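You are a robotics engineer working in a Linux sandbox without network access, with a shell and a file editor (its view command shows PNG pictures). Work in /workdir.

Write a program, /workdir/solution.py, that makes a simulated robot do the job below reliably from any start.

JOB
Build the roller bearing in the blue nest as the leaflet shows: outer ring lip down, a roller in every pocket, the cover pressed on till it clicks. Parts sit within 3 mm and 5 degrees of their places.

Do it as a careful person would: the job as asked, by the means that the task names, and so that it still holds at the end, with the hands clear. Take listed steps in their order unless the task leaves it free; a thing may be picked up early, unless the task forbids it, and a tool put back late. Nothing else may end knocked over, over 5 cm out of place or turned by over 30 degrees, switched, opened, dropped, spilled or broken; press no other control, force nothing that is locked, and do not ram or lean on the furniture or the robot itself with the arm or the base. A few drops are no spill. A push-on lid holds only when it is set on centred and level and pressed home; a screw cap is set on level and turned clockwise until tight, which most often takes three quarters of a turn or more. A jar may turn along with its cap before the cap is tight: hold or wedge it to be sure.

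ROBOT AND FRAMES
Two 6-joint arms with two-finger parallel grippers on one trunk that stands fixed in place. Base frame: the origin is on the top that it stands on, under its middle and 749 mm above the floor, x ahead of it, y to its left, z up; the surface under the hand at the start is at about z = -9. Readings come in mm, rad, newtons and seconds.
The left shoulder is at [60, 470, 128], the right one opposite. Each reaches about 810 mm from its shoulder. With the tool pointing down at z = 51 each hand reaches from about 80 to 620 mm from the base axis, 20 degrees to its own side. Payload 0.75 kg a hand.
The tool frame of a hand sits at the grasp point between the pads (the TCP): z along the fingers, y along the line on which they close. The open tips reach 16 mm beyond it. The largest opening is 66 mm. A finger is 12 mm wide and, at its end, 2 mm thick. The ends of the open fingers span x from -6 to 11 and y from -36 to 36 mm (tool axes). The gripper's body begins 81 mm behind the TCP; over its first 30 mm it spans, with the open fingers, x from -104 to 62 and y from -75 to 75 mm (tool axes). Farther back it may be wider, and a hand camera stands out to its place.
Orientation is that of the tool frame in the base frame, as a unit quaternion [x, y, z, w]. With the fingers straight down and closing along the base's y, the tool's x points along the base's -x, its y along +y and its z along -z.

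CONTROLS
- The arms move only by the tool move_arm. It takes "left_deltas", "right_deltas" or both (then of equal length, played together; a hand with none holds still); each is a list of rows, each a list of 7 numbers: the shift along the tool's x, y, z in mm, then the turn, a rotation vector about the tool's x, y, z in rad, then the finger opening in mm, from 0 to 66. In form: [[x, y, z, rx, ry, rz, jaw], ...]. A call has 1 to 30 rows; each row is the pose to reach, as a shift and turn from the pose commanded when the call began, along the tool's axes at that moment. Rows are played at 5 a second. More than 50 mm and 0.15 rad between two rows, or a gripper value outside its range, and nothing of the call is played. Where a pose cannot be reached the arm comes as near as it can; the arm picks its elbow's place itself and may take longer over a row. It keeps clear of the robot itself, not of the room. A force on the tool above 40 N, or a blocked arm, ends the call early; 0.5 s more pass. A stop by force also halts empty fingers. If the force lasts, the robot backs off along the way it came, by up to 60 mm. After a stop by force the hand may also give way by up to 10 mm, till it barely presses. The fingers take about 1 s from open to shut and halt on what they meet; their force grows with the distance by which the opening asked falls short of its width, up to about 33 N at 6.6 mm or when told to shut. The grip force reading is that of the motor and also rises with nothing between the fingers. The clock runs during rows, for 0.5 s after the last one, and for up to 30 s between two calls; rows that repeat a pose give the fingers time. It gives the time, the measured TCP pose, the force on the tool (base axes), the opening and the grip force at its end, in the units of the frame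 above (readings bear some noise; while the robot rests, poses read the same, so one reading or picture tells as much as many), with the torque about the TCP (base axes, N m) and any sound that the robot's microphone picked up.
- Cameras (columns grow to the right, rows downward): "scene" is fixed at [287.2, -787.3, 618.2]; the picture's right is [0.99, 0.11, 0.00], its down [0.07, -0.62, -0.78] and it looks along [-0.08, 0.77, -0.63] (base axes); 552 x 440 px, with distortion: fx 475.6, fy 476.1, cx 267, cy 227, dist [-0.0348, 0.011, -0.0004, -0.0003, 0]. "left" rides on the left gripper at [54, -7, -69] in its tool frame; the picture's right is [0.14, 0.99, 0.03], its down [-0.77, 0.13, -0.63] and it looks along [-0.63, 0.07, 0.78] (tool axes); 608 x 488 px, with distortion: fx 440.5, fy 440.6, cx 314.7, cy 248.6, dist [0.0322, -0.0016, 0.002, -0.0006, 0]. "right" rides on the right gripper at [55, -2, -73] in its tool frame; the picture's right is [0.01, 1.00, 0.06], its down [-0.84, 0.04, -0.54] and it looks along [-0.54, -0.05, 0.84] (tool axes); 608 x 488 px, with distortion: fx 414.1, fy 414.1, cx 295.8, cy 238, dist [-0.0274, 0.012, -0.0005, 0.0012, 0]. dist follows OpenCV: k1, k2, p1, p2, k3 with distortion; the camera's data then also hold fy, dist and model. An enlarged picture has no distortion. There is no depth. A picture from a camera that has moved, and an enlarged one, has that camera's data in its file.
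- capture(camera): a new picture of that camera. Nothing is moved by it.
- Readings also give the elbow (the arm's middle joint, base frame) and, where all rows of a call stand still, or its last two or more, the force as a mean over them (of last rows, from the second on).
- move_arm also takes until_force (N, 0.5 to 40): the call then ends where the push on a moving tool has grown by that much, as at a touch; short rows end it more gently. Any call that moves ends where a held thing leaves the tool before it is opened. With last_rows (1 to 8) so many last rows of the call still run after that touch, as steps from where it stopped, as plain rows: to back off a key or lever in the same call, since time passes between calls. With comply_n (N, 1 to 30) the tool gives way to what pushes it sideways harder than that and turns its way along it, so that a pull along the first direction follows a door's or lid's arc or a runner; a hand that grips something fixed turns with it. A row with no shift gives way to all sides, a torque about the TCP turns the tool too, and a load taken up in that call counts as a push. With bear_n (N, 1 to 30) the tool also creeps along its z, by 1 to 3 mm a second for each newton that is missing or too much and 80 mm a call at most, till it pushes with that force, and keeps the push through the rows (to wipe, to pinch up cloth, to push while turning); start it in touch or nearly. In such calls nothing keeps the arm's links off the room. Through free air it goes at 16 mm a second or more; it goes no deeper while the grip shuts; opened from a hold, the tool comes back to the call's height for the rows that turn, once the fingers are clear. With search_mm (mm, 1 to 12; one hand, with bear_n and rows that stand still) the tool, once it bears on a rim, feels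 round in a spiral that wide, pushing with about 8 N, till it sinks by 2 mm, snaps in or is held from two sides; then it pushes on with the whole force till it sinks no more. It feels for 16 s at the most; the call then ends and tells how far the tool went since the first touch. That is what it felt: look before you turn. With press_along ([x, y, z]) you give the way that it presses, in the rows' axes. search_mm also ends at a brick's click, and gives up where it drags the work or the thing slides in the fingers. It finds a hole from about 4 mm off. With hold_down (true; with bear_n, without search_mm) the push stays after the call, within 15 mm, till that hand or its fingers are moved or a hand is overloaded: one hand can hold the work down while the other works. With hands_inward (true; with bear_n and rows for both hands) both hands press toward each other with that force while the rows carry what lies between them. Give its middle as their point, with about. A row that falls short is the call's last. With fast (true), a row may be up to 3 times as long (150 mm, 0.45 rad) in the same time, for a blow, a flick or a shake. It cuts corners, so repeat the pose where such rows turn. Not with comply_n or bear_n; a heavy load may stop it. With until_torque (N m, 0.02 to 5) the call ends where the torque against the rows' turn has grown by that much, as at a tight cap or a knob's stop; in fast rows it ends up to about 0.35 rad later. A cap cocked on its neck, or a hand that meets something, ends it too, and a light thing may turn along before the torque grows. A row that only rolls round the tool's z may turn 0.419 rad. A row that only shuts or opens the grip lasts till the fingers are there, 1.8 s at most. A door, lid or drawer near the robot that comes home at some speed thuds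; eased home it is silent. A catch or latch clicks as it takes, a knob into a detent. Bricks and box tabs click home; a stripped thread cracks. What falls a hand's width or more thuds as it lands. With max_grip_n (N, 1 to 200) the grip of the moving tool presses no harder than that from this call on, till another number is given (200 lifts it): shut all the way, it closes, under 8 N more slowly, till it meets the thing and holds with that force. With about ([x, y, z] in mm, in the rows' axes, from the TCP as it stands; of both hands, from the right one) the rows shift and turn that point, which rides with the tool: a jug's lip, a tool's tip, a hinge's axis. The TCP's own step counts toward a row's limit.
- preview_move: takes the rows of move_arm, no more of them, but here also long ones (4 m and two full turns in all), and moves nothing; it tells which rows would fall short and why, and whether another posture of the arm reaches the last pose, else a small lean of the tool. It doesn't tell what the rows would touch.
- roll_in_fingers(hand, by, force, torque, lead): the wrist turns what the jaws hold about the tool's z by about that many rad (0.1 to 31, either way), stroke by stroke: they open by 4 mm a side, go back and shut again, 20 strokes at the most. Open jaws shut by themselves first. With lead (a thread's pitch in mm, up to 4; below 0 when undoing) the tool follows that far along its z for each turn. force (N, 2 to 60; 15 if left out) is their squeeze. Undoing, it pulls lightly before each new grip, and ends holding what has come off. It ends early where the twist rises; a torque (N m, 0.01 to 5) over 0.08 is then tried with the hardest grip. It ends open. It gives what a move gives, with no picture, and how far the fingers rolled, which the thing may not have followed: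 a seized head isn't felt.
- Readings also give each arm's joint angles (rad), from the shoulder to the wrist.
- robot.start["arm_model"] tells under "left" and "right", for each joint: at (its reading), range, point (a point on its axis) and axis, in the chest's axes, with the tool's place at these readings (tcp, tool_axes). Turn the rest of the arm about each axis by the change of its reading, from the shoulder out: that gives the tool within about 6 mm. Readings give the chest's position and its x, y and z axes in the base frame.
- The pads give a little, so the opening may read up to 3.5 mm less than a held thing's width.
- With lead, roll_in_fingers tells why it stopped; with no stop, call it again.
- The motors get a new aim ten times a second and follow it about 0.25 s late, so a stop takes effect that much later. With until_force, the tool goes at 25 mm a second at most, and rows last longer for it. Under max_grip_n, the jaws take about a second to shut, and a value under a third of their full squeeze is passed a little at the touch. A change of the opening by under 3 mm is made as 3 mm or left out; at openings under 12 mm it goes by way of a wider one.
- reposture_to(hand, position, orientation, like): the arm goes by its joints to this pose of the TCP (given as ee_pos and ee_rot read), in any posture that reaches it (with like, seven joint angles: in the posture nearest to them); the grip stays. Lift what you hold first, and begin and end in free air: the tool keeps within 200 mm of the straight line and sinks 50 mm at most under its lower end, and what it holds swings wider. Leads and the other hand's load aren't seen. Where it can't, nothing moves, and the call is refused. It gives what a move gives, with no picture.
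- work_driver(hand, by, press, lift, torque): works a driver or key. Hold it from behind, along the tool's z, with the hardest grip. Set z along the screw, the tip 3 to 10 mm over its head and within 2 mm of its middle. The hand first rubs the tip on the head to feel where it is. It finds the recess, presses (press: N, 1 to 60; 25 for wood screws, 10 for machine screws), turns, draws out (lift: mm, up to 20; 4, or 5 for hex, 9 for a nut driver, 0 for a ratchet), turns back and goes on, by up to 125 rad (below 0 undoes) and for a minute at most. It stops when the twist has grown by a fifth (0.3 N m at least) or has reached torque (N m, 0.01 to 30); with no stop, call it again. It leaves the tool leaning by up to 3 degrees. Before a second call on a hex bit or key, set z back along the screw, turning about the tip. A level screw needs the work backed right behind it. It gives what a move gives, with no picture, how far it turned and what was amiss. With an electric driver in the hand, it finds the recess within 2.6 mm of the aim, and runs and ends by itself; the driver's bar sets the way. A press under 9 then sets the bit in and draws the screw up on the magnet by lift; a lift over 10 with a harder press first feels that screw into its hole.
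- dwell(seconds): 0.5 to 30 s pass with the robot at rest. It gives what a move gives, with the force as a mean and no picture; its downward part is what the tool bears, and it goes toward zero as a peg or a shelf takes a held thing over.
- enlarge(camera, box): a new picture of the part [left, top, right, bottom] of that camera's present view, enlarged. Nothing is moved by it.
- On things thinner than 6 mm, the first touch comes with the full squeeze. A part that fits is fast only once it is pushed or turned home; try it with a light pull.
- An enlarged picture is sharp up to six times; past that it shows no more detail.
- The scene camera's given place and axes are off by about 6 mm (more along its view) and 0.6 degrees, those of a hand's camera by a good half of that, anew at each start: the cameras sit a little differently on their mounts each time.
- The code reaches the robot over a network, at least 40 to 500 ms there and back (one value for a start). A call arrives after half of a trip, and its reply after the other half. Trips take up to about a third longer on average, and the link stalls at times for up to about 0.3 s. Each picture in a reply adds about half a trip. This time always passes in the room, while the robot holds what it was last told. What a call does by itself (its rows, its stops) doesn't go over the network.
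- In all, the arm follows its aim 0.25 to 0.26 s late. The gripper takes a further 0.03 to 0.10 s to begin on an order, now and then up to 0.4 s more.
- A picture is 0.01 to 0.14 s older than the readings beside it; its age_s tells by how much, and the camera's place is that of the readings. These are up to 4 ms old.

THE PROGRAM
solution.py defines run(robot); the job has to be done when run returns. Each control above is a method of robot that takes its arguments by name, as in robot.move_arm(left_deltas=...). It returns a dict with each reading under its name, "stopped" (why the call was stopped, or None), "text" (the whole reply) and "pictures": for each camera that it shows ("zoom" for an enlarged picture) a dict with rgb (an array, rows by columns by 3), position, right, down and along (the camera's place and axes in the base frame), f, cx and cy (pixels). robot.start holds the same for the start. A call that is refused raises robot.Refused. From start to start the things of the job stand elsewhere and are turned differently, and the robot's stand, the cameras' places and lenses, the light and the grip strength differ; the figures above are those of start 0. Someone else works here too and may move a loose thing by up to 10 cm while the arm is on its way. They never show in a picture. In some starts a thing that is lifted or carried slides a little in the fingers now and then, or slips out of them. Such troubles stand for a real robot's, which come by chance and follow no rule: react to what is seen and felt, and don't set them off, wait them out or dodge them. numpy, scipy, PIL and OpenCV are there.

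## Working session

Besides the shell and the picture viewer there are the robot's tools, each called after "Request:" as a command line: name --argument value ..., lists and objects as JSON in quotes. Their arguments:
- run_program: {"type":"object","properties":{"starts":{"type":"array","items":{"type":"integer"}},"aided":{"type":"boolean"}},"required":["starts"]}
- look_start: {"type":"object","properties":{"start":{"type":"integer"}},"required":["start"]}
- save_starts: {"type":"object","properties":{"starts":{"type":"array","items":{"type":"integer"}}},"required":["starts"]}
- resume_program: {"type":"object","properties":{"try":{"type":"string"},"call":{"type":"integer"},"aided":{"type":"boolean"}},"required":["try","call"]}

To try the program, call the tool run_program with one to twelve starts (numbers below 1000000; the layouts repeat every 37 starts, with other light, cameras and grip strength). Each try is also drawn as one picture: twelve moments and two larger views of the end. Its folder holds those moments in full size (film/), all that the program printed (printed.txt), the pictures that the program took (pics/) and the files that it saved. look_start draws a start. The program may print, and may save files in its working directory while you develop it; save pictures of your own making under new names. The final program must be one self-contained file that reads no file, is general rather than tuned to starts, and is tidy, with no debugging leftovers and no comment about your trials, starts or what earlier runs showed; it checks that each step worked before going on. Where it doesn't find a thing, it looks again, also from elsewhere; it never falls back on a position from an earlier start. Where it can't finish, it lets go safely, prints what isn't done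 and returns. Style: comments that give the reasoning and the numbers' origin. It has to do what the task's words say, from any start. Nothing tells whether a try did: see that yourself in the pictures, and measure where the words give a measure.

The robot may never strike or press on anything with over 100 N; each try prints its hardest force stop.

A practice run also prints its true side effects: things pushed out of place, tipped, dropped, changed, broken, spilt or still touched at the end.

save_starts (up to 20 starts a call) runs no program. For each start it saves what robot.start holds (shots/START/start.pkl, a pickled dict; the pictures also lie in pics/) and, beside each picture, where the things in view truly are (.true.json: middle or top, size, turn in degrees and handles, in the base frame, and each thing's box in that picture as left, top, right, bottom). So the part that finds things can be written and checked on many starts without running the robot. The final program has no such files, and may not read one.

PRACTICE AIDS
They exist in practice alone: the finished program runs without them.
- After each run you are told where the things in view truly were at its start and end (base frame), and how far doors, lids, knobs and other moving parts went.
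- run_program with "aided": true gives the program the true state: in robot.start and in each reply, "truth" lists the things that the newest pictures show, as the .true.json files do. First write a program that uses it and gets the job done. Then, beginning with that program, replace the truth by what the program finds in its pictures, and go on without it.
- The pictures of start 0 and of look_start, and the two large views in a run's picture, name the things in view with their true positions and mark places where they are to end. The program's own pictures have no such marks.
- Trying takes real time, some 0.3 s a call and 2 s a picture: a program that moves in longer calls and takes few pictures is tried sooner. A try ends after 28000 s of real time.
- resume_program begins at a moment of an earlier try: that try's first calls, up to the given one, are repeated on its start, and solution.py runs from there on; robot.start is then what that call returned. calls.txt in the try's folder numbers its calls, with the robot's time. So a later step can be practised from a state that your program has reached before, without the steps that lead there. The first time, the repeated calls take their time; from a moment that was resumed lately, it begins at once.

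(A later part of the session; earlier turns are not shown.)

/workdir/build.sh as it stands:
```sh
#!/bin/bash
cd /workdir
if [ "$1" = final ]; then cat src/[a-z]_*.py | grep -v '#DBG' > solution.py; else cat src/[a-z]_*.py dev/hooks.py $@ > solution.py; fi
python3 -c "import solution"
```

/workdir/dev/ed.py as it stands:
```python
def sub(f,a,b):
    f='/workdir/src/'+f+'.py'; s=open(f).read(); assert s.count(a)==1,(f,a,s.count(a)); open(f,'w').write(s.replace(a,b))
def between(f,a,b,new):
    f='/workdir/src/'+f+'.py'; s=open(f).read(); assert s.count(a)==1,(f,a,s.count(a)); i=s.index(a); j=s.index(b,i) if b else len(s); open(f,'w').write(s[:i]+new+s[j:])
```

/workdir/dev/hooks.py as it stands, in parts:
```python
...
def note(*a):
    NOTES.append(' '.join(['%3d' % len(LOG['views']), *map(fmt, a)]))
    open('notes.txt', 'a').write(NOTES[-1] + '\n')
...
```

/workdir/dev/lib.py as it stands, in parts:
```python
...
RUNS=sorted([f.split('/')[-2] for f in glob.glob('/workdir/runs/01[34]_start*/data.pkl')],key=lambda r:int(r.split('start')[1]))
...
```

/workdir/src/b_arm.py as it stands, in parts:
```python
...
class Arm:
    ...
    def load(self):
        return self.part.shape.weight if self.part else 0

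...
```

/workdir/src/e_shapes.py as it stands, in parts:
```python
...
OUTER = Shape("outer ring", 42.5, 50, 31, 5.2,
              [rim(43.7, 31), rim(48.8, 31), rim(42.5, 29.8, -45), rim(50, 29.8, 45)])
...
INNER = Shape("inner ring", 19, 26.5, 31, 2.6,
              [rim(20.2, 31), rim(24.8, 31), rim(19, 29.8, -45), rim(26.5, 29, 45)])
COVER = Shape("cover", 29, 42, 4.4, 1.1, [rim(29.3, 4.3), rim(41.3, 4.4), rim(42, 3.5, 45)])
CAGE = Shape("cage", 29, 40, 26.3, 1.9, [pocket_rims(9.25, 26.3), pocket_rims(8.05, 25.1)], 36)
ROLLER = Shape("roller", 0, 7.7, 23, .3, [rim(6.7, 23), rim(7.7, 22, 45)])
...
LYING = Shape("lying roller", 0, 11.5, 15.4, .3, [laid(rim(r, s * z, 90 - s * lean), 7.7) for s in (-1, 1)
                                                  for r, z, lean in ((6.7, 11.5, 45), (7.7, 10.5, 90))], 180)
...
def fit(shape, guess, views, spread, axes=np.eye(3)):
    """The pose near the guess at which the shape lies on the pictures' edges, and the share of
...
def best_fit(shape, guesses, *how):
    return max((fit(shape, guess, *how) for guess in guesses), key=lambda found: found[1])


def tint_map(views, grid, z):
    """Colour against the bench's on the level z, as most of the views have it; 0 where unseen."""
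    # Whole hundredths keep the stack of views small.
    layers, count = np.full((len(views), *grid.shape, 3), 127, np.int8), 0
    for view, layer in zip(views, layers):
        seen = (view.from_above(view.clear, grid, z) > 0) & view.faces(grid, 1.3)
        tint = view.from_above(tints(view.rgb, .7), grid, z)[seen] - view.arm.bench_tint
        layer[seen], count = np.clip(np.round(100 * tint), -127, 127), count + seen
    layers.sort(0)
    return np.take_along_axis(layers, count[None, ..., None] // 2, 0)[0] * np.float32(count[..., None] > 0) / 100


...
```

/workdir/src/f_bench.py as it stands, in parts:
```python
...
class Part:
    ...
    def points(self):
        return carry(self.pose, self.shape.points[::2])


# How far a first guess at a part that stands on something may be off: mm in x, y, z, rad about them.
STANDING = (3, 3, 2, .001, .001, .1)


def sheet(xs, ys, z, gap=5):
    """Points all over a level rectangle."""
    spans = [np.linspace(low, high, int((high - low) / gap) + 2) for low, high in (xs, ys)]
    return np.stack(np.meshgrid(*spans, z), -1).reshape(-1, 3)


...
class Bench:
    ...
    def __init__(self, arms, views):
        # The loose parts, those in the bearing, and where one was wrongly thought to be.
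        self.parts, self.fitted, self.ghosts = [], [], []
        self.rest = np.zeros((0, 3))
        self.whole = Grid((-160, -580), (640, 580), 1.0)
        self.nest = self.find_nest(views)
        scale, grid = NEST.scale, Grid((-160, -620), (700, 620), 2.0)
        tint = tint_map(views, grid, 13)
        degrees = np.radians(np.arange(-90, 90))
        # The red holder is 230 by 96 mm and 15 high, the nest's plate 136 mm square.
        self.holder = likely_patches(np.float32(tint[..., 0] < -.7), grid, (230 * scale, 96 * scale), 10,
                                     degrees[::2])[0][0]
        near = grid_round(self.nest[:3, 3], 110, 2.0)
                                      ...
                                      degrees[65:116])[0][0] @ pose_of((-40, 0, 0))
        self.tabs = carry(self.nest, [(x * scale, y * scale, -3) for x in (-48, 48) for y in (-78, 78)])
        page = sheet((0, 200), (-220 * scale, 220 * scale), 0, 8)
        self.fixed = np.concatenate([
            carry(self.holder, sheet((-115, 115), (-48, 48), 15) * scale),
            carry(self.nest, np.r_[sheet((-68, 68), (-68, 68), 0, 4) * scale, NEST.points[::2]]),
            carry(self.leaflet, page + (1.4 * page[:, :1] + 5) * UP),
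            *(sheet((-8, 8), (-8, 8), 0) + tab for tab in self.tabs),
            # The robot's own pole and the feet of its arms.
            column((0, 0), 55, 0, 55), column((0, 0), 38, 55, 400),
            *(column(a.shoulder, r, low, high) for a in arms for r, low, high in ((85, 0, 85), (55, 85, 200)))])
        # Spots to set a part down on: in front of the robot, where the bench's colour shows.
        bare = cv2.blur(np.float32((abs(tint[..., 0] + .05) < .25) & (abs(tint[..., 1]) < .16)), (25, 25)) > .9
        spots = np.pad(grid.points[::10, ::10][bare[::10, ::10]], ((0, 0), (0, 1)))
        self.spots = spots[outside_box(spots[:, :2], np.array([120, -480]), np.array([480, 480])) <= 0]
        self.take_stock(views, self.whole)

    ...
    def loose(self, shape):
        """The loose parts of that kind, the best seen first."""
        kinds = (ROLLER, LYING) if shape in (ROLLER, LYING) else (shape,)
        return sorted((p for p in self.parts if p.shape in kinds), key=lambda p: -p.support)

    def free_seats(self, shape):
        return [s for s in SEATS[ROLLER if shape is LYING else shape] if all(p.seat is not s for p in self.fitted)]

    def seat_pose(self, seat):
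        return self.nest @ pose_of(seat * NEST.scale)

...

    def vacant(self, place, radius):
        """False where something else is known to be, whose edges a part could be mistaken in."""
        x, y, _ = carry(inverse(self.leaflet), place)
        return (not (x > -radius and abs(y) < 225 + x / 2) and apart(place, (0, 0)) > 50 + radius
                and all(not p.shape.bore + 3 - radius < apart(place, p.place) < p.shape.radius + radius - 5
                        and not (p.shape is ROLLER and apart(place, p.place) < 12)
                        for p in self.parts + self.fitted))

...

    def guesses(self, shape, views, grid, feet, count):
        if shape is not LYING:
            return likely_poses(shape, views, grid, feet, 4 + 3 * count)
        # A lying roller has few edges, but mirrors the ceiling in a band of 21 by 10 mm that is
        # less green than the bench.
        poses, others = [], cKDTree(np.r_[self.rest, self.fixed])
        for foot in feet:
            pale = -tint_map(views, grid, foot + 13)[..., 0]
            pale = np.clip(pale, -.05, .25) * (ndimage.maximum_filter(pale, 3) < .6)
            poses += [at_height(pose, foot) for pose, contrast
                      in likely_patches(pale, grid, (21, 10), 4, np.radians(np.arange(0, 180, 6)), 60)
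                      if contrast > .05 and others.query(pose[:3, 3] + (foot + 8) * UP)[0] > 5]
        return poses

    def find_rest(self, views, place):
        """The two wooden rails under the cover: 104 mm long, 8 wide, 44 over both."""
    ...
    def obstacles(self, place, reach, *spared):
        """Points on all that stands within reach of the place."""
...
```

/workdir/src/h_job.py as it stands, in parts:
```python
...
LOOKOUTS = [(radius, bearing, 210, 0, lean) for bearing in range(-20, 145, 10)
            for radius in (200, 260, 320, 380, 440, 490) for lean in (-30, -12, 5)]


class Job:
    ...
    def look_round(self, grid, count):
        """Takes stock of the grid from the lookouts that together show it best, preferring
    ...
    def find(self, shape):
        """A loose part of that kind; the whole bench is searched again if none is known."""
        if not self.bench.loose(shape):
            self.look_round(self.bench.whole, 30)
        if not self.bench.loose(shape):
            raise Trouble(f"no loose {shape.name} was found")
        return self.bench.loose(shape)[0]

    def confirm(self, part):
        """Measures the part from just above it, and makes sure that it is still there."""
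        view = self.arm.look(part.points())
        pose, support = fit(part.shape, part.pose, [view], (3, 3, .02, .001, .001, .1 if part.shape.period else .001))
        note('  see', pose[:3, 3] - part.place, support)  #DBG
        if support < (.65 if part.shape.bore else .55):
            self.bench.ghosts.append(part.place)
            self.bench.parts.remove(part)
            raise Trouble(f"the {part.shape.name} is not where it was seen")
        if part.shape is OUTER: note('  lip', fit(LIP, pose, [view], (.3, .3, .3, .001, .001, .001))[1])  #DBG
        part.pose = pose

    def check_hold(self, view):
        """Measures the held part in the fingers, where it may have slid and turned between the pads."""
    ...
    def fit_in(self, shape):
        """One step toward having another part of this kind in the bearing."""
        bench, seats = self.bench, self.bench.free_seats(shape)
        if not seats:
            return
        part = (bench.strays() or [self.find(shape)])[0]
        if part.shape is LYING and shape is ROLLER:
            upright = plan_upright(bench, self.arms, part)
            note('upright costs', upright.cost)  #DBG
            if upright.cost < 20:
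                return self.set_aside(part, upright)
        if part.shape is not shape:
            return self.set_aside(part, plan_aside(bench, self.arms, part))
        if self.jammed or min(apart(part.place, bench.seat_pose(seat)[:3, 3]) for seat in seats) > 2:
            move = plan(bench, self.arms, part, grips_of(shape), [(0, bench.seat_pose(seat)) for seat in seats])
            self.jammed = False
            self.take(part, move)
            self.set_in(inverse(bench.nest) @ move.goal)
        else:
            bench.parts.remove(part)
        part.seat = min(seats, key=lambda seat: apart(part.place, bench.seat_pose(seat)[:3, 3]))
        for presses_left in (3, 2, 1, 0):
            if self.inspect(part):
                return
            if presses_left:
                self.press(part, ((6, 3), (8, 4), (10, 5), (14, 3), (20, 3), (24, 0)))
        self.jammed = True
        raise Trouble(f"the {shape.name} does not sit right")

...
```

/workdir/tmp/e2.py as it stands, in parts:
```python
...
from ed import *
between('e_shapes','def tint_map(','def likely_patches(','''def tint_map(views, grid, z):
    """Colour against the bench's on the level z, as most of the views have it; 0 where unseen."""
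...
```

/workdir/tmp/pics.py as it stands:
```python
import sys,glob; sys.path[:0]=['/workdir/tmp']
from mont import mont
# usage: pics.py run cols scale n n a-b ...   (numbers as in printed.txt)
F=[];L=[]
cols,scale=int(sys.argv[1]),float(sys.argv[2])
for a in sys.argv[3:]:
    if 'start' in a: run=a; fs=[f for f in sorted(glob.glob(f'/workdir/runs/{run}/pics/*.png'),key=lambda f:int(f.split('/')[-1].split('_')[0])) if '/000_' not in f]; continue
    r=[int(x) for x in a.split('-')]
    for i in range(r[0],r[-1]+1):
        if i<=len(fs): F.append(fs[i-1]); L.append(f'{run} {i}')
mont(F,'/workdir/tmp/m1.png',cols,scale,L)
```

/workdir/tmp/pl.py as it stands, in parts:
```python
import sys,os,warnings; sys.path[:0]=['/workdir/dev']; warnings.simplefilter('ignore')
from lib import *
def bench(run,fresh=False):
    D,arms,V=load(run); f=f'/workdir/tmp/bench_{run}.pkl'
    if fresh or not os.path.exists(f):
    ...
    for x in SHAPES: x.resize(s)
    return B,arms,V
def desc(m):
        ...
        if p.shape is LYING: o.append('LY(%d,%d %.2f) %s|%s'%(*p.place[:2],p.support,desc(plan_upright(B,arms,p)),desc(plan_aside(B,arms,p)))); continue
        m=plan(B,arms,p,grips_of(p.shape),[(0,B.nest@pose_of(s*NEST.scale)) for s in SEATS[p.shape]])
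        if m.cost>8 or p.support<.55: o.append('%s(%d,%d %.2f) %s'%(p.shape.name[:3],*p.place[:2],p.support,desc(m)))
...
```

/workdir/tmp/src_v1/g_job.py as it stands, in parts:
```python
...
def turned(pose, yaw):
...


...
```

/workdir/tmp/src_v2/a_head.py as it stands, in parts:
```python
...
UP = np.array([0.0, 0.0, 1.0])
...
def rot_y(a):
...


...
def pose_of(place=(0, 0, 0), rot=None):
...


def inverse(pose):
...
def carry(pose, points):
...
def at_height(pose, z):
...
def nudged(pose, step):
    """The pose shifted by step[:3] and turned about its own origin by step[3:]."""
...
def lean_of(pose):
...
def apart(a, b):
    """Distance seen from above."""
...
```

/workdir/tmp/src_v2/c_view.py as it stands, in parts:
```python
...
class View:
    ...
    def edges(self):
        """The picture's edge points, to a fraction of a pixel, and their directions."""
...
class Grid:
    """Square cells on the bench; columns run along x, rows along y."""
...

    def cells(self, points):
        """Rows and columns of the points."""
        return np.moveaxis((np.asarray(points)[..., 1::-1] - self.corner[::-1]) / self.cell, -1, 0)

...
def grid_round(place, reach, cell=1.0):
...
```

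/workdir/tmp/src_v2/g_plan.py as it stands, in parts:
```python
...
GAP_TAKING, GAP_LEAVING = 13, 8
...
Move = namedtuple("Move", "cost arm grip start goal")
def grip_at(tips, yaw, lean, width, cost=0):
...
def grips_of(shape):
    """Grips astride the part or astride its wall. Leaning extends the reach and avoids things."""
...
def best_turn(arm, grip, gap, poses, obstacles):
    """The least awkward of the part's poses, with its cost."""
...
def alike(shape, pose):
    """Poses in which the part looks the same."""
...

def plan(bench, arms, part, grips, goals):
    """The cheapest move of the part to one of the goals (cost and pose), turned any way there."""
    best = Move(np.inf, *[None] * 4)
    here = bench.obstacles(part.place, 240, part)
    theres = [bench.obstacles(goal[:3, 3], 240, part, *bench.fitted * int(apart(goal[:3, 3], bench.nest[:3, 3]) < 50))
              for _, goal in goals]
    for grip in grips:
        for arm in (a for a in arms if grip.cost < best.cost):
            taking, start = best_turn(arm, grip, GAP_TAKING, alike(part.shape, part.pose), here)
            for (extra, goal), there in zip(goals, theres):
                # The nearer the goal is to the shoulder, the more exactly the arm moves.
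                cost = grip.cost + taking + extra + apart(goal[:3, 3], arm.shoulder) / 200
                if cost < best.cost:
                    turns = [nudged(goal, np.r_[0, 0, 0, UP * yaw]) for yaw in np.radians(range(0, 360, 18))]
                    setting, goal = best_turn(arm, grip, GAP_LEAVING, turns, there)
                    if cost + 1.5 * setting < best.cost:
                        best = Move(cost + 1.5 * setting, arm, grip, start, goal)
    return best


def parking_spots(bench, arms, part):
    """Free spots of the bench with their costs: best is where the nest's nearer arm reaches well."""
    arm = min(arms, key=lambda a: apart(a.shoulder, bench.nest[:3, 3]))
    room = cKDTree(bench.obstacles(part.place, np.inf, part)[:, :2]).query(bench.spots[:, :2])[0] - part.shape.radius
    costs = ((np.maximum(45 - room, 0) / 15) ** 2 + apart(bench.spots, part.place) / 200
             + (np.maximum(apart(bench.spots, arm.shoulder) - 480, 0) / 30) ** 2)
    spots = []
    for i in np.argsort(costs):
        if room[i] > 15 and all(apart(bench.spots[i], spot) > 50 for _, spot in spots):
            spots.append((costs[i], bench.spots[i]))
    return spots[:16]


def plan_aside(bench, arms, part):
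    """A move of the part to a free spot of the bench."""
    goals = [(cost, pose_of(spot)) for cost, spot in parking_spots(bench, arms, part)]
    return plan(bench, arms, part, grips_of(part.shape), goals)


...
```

View /workdir/tmp/m1.png

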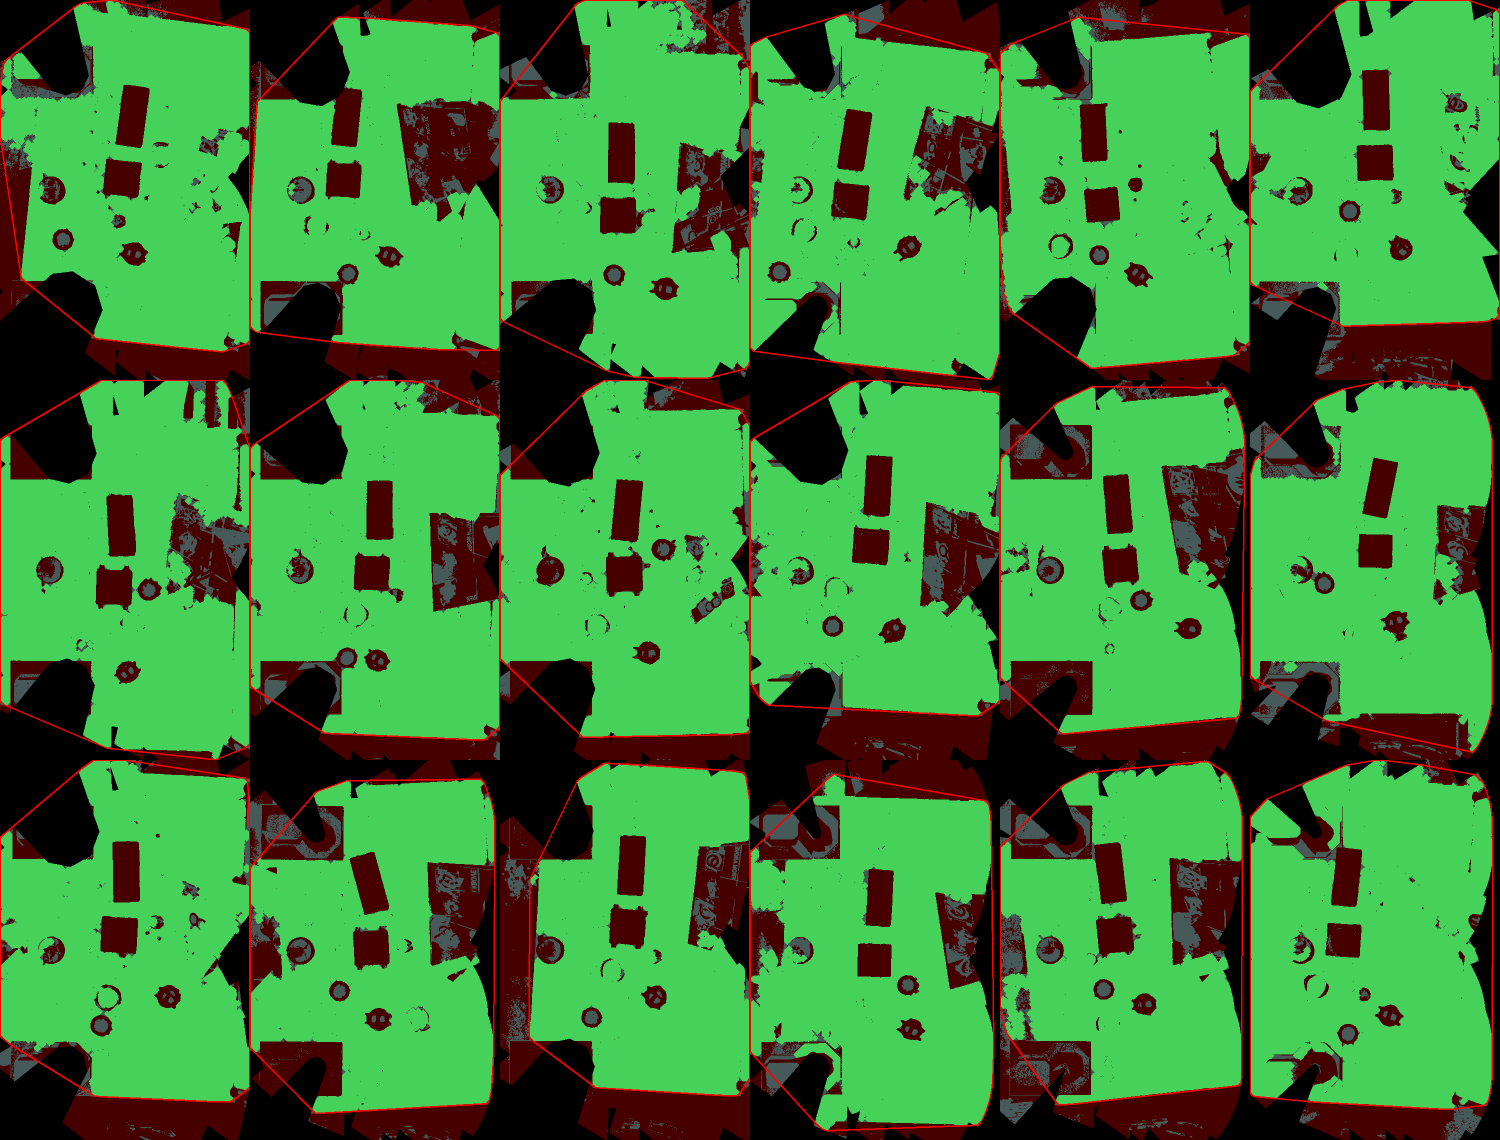

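```bash
cd /workdir && ls shots/2 shots/2/pics; f=$(ls shots/2/*/*.true.json shots/2/*.true.json 2>/dev/null | head -1); head -c 700 $f; ls shots | wc -l
```

```text
shots/2:
pics
start.pkl

shots/2/pics:
000_left.json
000_left.png
000_left.true.json
000_right.json
000_right.png
000_right.true.json
000_scene.json
000_scene.png
000_scene.true.json
{"time_s": 0.0, "things": [{"name": "outer ring", "centre": [84.0, 239.0, 13.0], "size": [98.0, 98.0, 30.0], "yaw": -64.0, "tilt": 0, "foot_top_z": [-2.0, 28.0]}, {"name": "brass cage", "centre": [401.0, 220.0, 11.0], "size": [78.0, 78.0, 26.0], "yaw": 129.0, "tilt": 0, "foot_top_z": [-2.0, 24.0], "box": [310, 173, 385, 251]}, {"name": "bearing roller", "centre": [431.0, 6.0, 9.0], "size": [15.0, 15.0, 23.0], "yaw": -119.0, "tilt": 0, "foot_top_z": [-2.0, 20.0], "box": [151, 208, 166, 215]}, {"name": "bearing roller", "centre": [447.0, -47.0, 9.0], "size": [15.0, 15.0, 23.0], "yaw": -95.0, "tilt": 0, "foot_top_z": [-2.0, 20.0], "box": [104, 216, 125, 227]}, {"name": "bearing roller", "centre40
```

```bash
cd /workdir && python3 - <<'E'
import json,glob,numpy as np,collections
R=collections.defaultdict(set)
for f in glob.glob('/workdir/shots/*/pics/*.true.json'):
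    for t in json.load(open(f))['things']:
        if 'centre' in t: R[t['name']].add((*t['centre'],t.get('tilt',0)))
for k,v in R.items():
    v=np.array(list(v),float); print(k,len(v),v.min(0),v.max(0), np.sort(v[:,1])[:6] if 'roller' in k else '')
E
python3 tmp/pics.py 3 0.7 020_start35 1 2 24 25 5 28
```

```text
outer ring 27 [ 17. -16.   5.   0.] [452. 425.  16.   0.] 
brass cage 27 [-72. -86.   3.   0.] [474. 479.  13.   0.] 
bearing roller 263 [  24. -512.   -2.    0.] [538. 269.  23.  90.] [-512. -509. -497. -481. -481. -477.]
inner ring 27 [ 120. -116.    5.    0.] [474. 455.  16.   0.] 
brass cage cover 27 [295. 156.   4.   0.] [530. 407.  14.   0.] 
wooden rest 19 [313. 187.  -3.   0.] [481. 384.   5.   0.] 
leaflet 16 [ 543. -254.  115.    0.] [641.  57. 142.   0.] 
roller holder 27 [ 172. -339.   -2.    0.] [ 333. -135.    8.  180.] [-339. -338. -319. -315. -309. -304.]
```

View /workdir/tmp/m1.png

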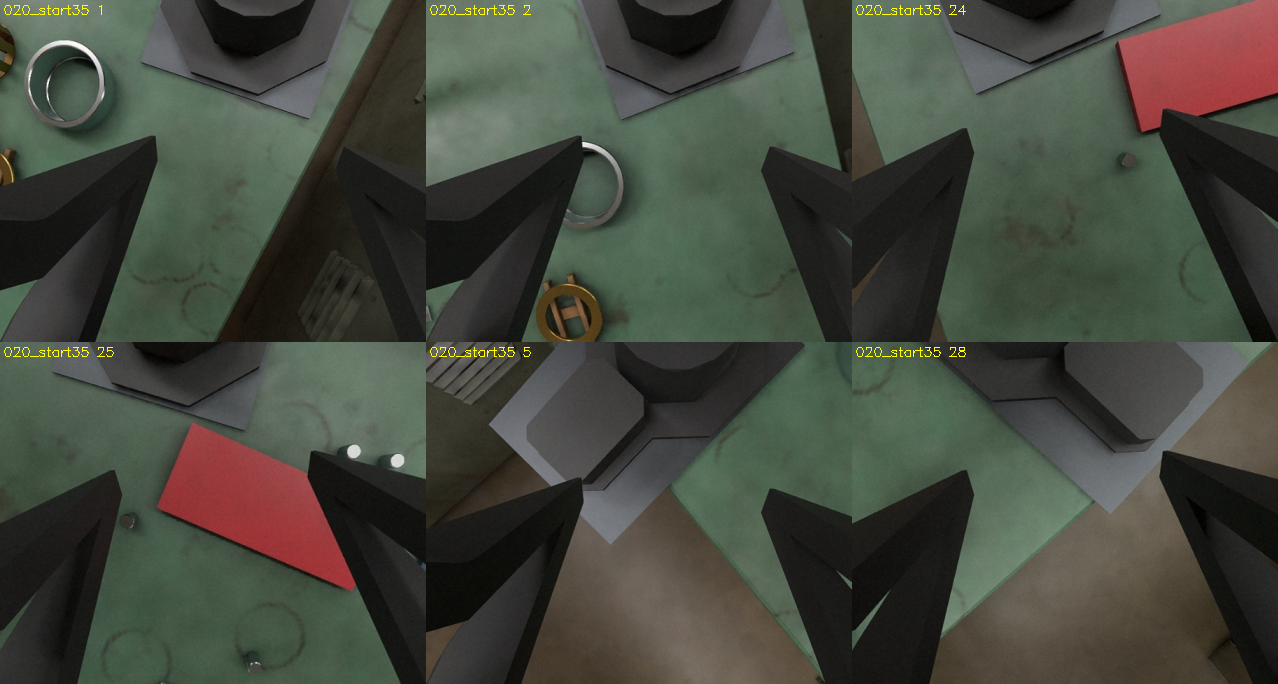

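```bash
cd /workdir && cat > tmp/e3.py <<'E'
import sys; sys.path[:0]=['/workdir/dev']
from ed import *
sub('e_shapes','def tint_map(','''def jittered(pose):
    """The pose and others round it, for a fit that could else stick at the wrong edges."""
    return [pose] + [nudged(pose, np.r_[x, y, 0, 0, 0, yaw])
                     for x in (-1.5, 1.5) for y in (-1.5, 1.5) for yaw in (-.15, 0, .15)]


def tint_map(''')
sub('f_bench','Grid((-160, -580), (640, 580), 1.0)','Grid((-160, -620), (660, 580), 1.0)')
sub('f_bench','''            # The robot's own pole and the feet of its arms.
''','''            # The robot's own pole, and the feet of its arms on their plates.
            *(sheet((-220, 110), (-105, 105), 7, 8) + a.shoulder * [1, 1, 0] for a in arms),
''')
between('f_bench','    def vacant(self','    def guesses(self','''    def vacant(self, shape, place):
        """False where something else is known to be, whose edges a part could be mistaken in."""
        (x, y, _), radius = carry(inverse(self.leaflet), place), shape.radius
        others = self.parts + [p for p in self.fitted if p.place[2] + p.shape.height > place[2] + shape.height - 3]
        return (not (x > -radius and abs(y) < 225 + x / 2) and apart(place, (0, 0)) > 50 + radius
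                and self.whole.margin(place) > 0 and place[2] > -4
                and all(not p.shape.bore + 3 - radius < apart(place, p.place) < p.shape.radius + radius - 5
                        and not (p.shape is ROLLER and apart(place, p.place) < 12) for p in others))

    def take_stock(self, views, grid):
        """Finds the loose parts on the grid anew. Doubtful ones are kept, as each is looked at
        closely before it is taken."""
        nest = self.nest[:3, 3]
        self.parts = [p for p in self.parts if grid.margin(p.place) < p.shape.radius + 10]
        # Heights of the bench, the nest's tabs, a hole of the holder, the nest or rest, the holder.
        for kinds, least in (({OUTER: [0, 12]}, .4), ({COVER: [0, 12]}, .45), ({CAGE: [0, 12]}, .35),
                             ({INNER: [0, 12]}, .45), ({ROLLER: [0, 4, 8, 12, 16], LYING: [0, 13]}, .35)):
            lacking = len(self.free_seats([*kinds][0])) - sum(p.support > .5 for p in self.loose([*kinds][0]))
            searches = [(shape, grid, feet) for shape, feet in kinds.items()]
            if self.fitted and grid.margin(nest) > 0:
                # What slipped over the bearing may lie on top of it.
                searches += [(shape, grid_round(nest, 60), nest[2] + np.arange(6, 32, 5)) for shape in kinds]
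            found = [Part(shape, *self.measure(shape, pose, views)) for shape, area, feet in searches if lacking > 0
                     for pose in self.guesses(shape, views, area, feet, lacking) if self.vacant(shape, pose[:3, 3])]
            for part in found:
                # The bench's edges, and what stands beyond them, easily pass for a roller.
                part.support -= .15 * (sum(apart(part.place, ghost) < 8 for ghost in self.ghosts)
                                       + (part.support < .55 and (abs(part.place[1]) > 520 or part.place[0] < -60)))
            for part in sorted(found, key=lambda p: -p.support):
                if part.support > least and lacking > 0 and self.vacant(part.shape, part.place):
                    lacking -= 1 if part.support > .55 else .4
                    self.parts.append(part)
                    note('found', part.shape.name, part.place, part.support, *['tilt', np.degrees(lean_of(part.pose))] * int(lean_of(part.pose) > .03))  #DBG
                    if part.shape is COVER and not len(self.rest):
                        self.find_rest(views, part.place)

    def measure(self, shape, guess, views):
        """The pose and support of a loose part near the guess."""
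        pose, support = fit(shape, guess, views, STANDING)
        if shape is LYING and support > .25:
            # Its height shows poorly, so it is put on the bench or the nest where it is near them.
            level = self.nest[2, 3] * (pose[2, 3] > 6 and apart(pose[:3, 3], self.nest[:3, 3]) < 90)
            if abs(pose[2, 3] - level) < 4:
                return best_fit(shape, jittered(at_height(pose, level)), views, SLIDING)
        return pose, support

''')
sub('f_bench','''STANDING = (3, 3, 2, .001, .001, .1)
''','''STANDING, SLIDING = (3, 3, 2, .001, .001, .1), (3, 3, .02, .001, .001, .1)
''')
sub('c_view','''    def cells(self, points):''','''    def margin(self, place):
        """How far inside the grid the place is."""
        return min(*(place[:2] - self.corner), *(self.points[-1, -1] - place[:2]))

    def cells(self, points):''')
sub('h_job','''for radius in (200, 260, 320, 380, 440, 490) for lean in (-30, -12, 5)]''','''for radius in (200, 260, 320, 380, 440, 490) for lean in (-30, -12, 5)
            if radius * np.sin(np.radians(bearing)) > -70]''')
between('h_job','''        """A loose part of that kind; the whole''','''        if not self.bench.loose(shape):
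            raise''','''        """A loose part of that kind. If none is known, the nest and then the whole bench are searched."""
        for grid, count in ((grid_round(self.bench.nest[:3, 3], 60), 5), (self.bench.whole, 30)):
            if not self.bench.loose(shape):
                self.look_round(grid, count)
''')
sub('h_job','''fit(part.shape, part.pose, [view], (3, 3, .02, .001, .001, .1 if part.shape.period else .001))''','''best_fit(part.shape, jittered(part.pose), [view], SLIDING)''')
sub('h_job','''        if support < (.65 if part.shape.bore else .55):''','''        if support < {LYING: .48, ROLLER: .55}.get(part.shape, .65):''')
sub('h_job','''        part.pose = pose

    def check_hold''','''        part.pose = pose if part.shape.period else pose_of(pose[:3, 3], part.pose[:3, :3])

    def check_hold''')
between('g_plan','def plan(bench','def parking_spots','''def turned(pose):
    return [nudged(pose, np.r_[0, 0, 0, UP * yaw]) for yaw in np.radians(range(0, 360, 18))]


def plan(bench, arms, part, grips, goals):
    """The cheapest move of the part to one of the goals: each is a cost and poses at one place."""
    best = Move(np.inf, *[None] * 4)
    here = bench.obstacles(part.place, 240, part)
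    places = [poses[0][:3, 3] for _, poses in goals]
    theres = [bench.obstacles(p, 240, part, *bench.fitted * int(apart(p, bench.nest[:3, 3]) < 50)) for p in places]
    for grip in grips:
        for arm in (a for a in arms if grip.cost < best.cost):
            taking, start = best_turn(arm, grip, GAP_TAKING, alike(part.shape, part.pose), here)
            for (extra, poses), place, there in zip(goals, places, theres):
                # The nearer the goal is to the shoulder, the more exactly the arm moves.
                cost = grip.cost + taking + extra + apart(place, arm.shoulder) / 200
                if cost < best.cost:
                    setting, goal = best_turn(arm, grip, GAP_LEAVING, poses, there)
                    if cost + 1.5 * setting < best.cost:
                        best = Move(cost + 1.5 * setting, arm, grip, start, goal)
    return best


''')
between('g_plan','def plan_aside',None,'''def righting_grip():
    return grip_at((0, 0, 5), 0, 42, LYING.height)


def plan_aside(bench, arms, part):
    """A move of the part to a free spot of the bench; a lying roller is laid so that it can be
    stood up from there."""
    goals = [(cost, turned(pose_of(spot))) for cost, spot in parking_spots(bench, arms, part)]
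    if part.shape is LYING:
        nexts = [(cost, *best_turn(arm, righting_grip(), GAP_TAKING, poses, bench.obstacles(poses[0][:3, 3], 240, part)))
                 for cost, poses in goals for arm in arms]
        goals = [(cost + then, alike(LYING, pose)) for cost, then, pose in nexts]
    return plan(bench, arms, part, grips_of(part.shape), goals)


def plan_upright(bench, arms, part):
    """A move that stands a lying roller up: it is taken with the hand leaning one way and set
    down with it leaning the other. The bench leaves room for 78 degrees, and the roller, which
    topples only from 30 degrees on, rights itself for the rest."""
    tilt = rot_y(np.radians(78))
    lowest = np.min(LYING.points @ tilt[2])
    goals = [(cost, turned(pose_of(spot - lowest * UP, tilt))) for cost, spot in parking_spots(bench, arms, part)]
    return plan(bench, arms, part, [righting_grip()], goals)
''')
sub('h_job','[(0, bench.seat_pose(seat)) for seat in seats]','[(0, turned(bench.seat_pose(seat))) for seat in seats]')
E
python3 tmp/e3.py; ./build.sh; sed -i 's/(0,B.nest@pose_of(s\*NEST.scale))/(0,turned(B.seat_pose(s)))/' tmp/pl.py
grep -h "upright costs\|lean 42" runs/020_*/notes.txt | cut -c1-120
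cat > tmp/up.py <<'E'
from pl import *
for run in RUNS:
    B,arms,V=bench(run,'fresh' in sys.argv); o=[]
    print(run,[(p.shape.name[:3],*p.place.round().astype(int).tolist(),round(float(p.support),2)) for p in B.parts if p.support<.55 or p.shape is LYING],len(B.parts))
    rs=B.loose(ROLLER); B.parts=[p for p in B.parts if p.shape in (INNER,COVER)]
    p=Part(LYING,rs[0].pose); B.parts.append(p)
    m=plan_aside(B,arms,p); u0=plan_upright(B,arms,p); p.pose=m.goal; u=plan_upright(B,arms,p)
    print('    ',desc(u0),desc(m),m.goal[:2,3],desc(u),u.goal[:2,3],flush=True)
E
cd tmp; time python3 up.py fresh
```

```text
126 upright costs 16.56
126 TAKE lying roller [379.6 -367.8 -0.3] -> [180.0 -380.0 11.4] right 16.56 lean 42.00 roll [-134.00 -18.00]
 76 upright costs 88.24
102 upright costs 81.24
110 upright costs 71.47
126 upright costs 9.38
126 TAKE lying roller [485.2 -119.9 0.6] -> [160.0 0.0 11.1] right 9.38 lean 42.00 roll [84.00 94.00]
133 upright costs 4.40
133 TAKE lying roller [220.3 158.4 1.3] -> [180.0 280.0 11.1] left 4.40 lean 42.00 roll [146.00 -2.00]
140 upright costs 24.56
144 upright costs 6.45
144 TAKE lying roller [159.7 1.2 -0.3] -> [160.0 0.0 11.1] right 6.45 lean 42.00 roll [110.00 94.00]
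155 upright costs 5.65
155 TAKE lying roller [80.5 58.2 -0.5] -> [120.0 240.0 11.1] left 5.65 lean 42.00 roll [-148.00 -2.00]
 91 upright costs 144.29
 95 upright costs inf
102 upright costs 16.07
102 TAKE lying roller [139.8 -113.0 -1.1] -> [120.0 -320.0 11.2] right 16.07 lean 42.00 roll [129.00 -10.00]
109 upright costs 38.36
117 upright costs 36.06
013_start0 [] 14
     r30/42/70,243 l9/12/78,119 [160. -40.] r5/42/298,209 [ 140. -220.]
013_start1 [('cag', 191, 334, 1, 0.53)] 14
     r22/42/424,229 r5/0/311,331 [ 300. -380.] r4/42/442,272 [ 300. -380.]
013_start5 [('cag', 253, 338, 1, 0.53)] 14
     r26/42/155,276 r8/12/98,176 [140. -20.] r8/42/265,276 [140. -20.]
013_start6 [] 14
     l28/42/96,261 l10/12/73,150 [320.  80.] l5/42/244,263 [180. 300.]
013_start7 [('lyi', 138, -42, 0, 0.55), ('lyi', 207, 147, 0, 0.48), ('rol', 192, -322, -3, 0.41)] 15
     r12/42/172,117 r19/-24/210,62 [340.  80.] l5/42/230,144 [240. 200.]
013_start12 [] 14
     r27/42/173,292 r6/12/102,270 [ 160. -120.] r5/42/372,229 [ 120. -240.]
013_start13 [] 14
     l11/42/192,247 l6/0/142,288 [140. 180.] r7/42/90,244 [120.   0.]
013_start16 [] 14
     r23/42/208,230 r7/0/108,114 [160.   0.] l5/42/264,267 [120. 280.]
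013_start17 [('lyi', 387, -19, 0, 0.62)] 14
     l23/42/148,229 l8/0/95,212 [280. 160.] l5/42/324,253 [160. 280.]
013_start20 [('lyi', 375, -177, 0, 0.55), ('lyi', 208, -178, 0, 0.51), ('rol', 286, -435, -2, 0.49), ('rol', 338, -431, -3, 0.47), ('rol', 283, -388, -2, 0.43), ('rol', 280, -293, -3, 0.38)] 18
     r11/42/98,286 r11/-24/102,230 [ 160. -180.] r5/42/390,267 [ 140. -280.]
014_start22 [] 14
     l21/42/130,158 l10/12/70,157 [160.   0.] r5/42/260,267 [ 120. -280.]
014_start24 [] 14
     r21/42/318,291 r5/0/171,192 [ 460. -440.] r5/42/313,291 [ 240. -460.]
013_start28 [('lyi', 176, -78, 0, 0.51), ('lyi', 286, 21, 0, 0.49), ('rol', 272, -360, -1, 0.41)] 15
     INF r5/0/222,231 [ 420. -460.] r5/42/347,152 [ 420. -460.]
014_start31 [] 14
     r17/42/166,243 r7/12/100,274 [ 180. -140.] l6/42/123,194 [120.  20.]
013_start33 [('rol', 342, -152, 12, 0.54), ('rol', 303, -432, -2, 0.43), ('lyi', 405, -344, 0, 0.38), ('rol', 347, -337, -2, 0.35)] 16
     r4/42/383,267 r4/0/378,274 [ 120. -160.] r5/42/426,153 [ 120. -160.]
014_start34 [] 14
     r9/42/442,230 r7/0/295,114 [160.   0.] l5/42/260,230 [120. 240.]
014_start35 [('lyi', 352, -56, 0, 0.67), ('lyi', 265, -143, 0, 0.53)] 14
     r27/42/153,281 r7/12/92,312 [ 140. -160.] r5/42/416,271 [ 120. -280.]
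014_start38 [] 14
     r21/42/295,155 r6/0/206,158 [ 320. -120.] l6/42/100,111 [300. -60.]
real	5m11.762s
user	5m17.347s
sys	0m11.169s
```

```bash
cd /workdir && cat > tmp/e4.py <<'E'
import sys; sys.path[:0]=['/workdir/dev']
from ed import *
sub('f_bench','''        return (not (x > -radius and abs(y) < 225 + x / 2) and apart(place, (0, 0)) > 50 + radius
                and self.whole.margin(place) > 0 and place[2] > -4
''','''        raised = any(all(abs(carry(inverse(pose), place)[:2]) < half)
                     for pose, half in ((self.holder, (108, 42)), (self.nest, (62, 62))))
        return (not (x > -radius and abs(y) < 225 + x / 2) and apart(place, (0, 0)) > 50 + radius
                and self.whole.margin(place) > 0 and place[2] > (3 if raised else -4)
''')
E
python3 tmp/e4.py; ./build.sh
```

```text
(no output)
```

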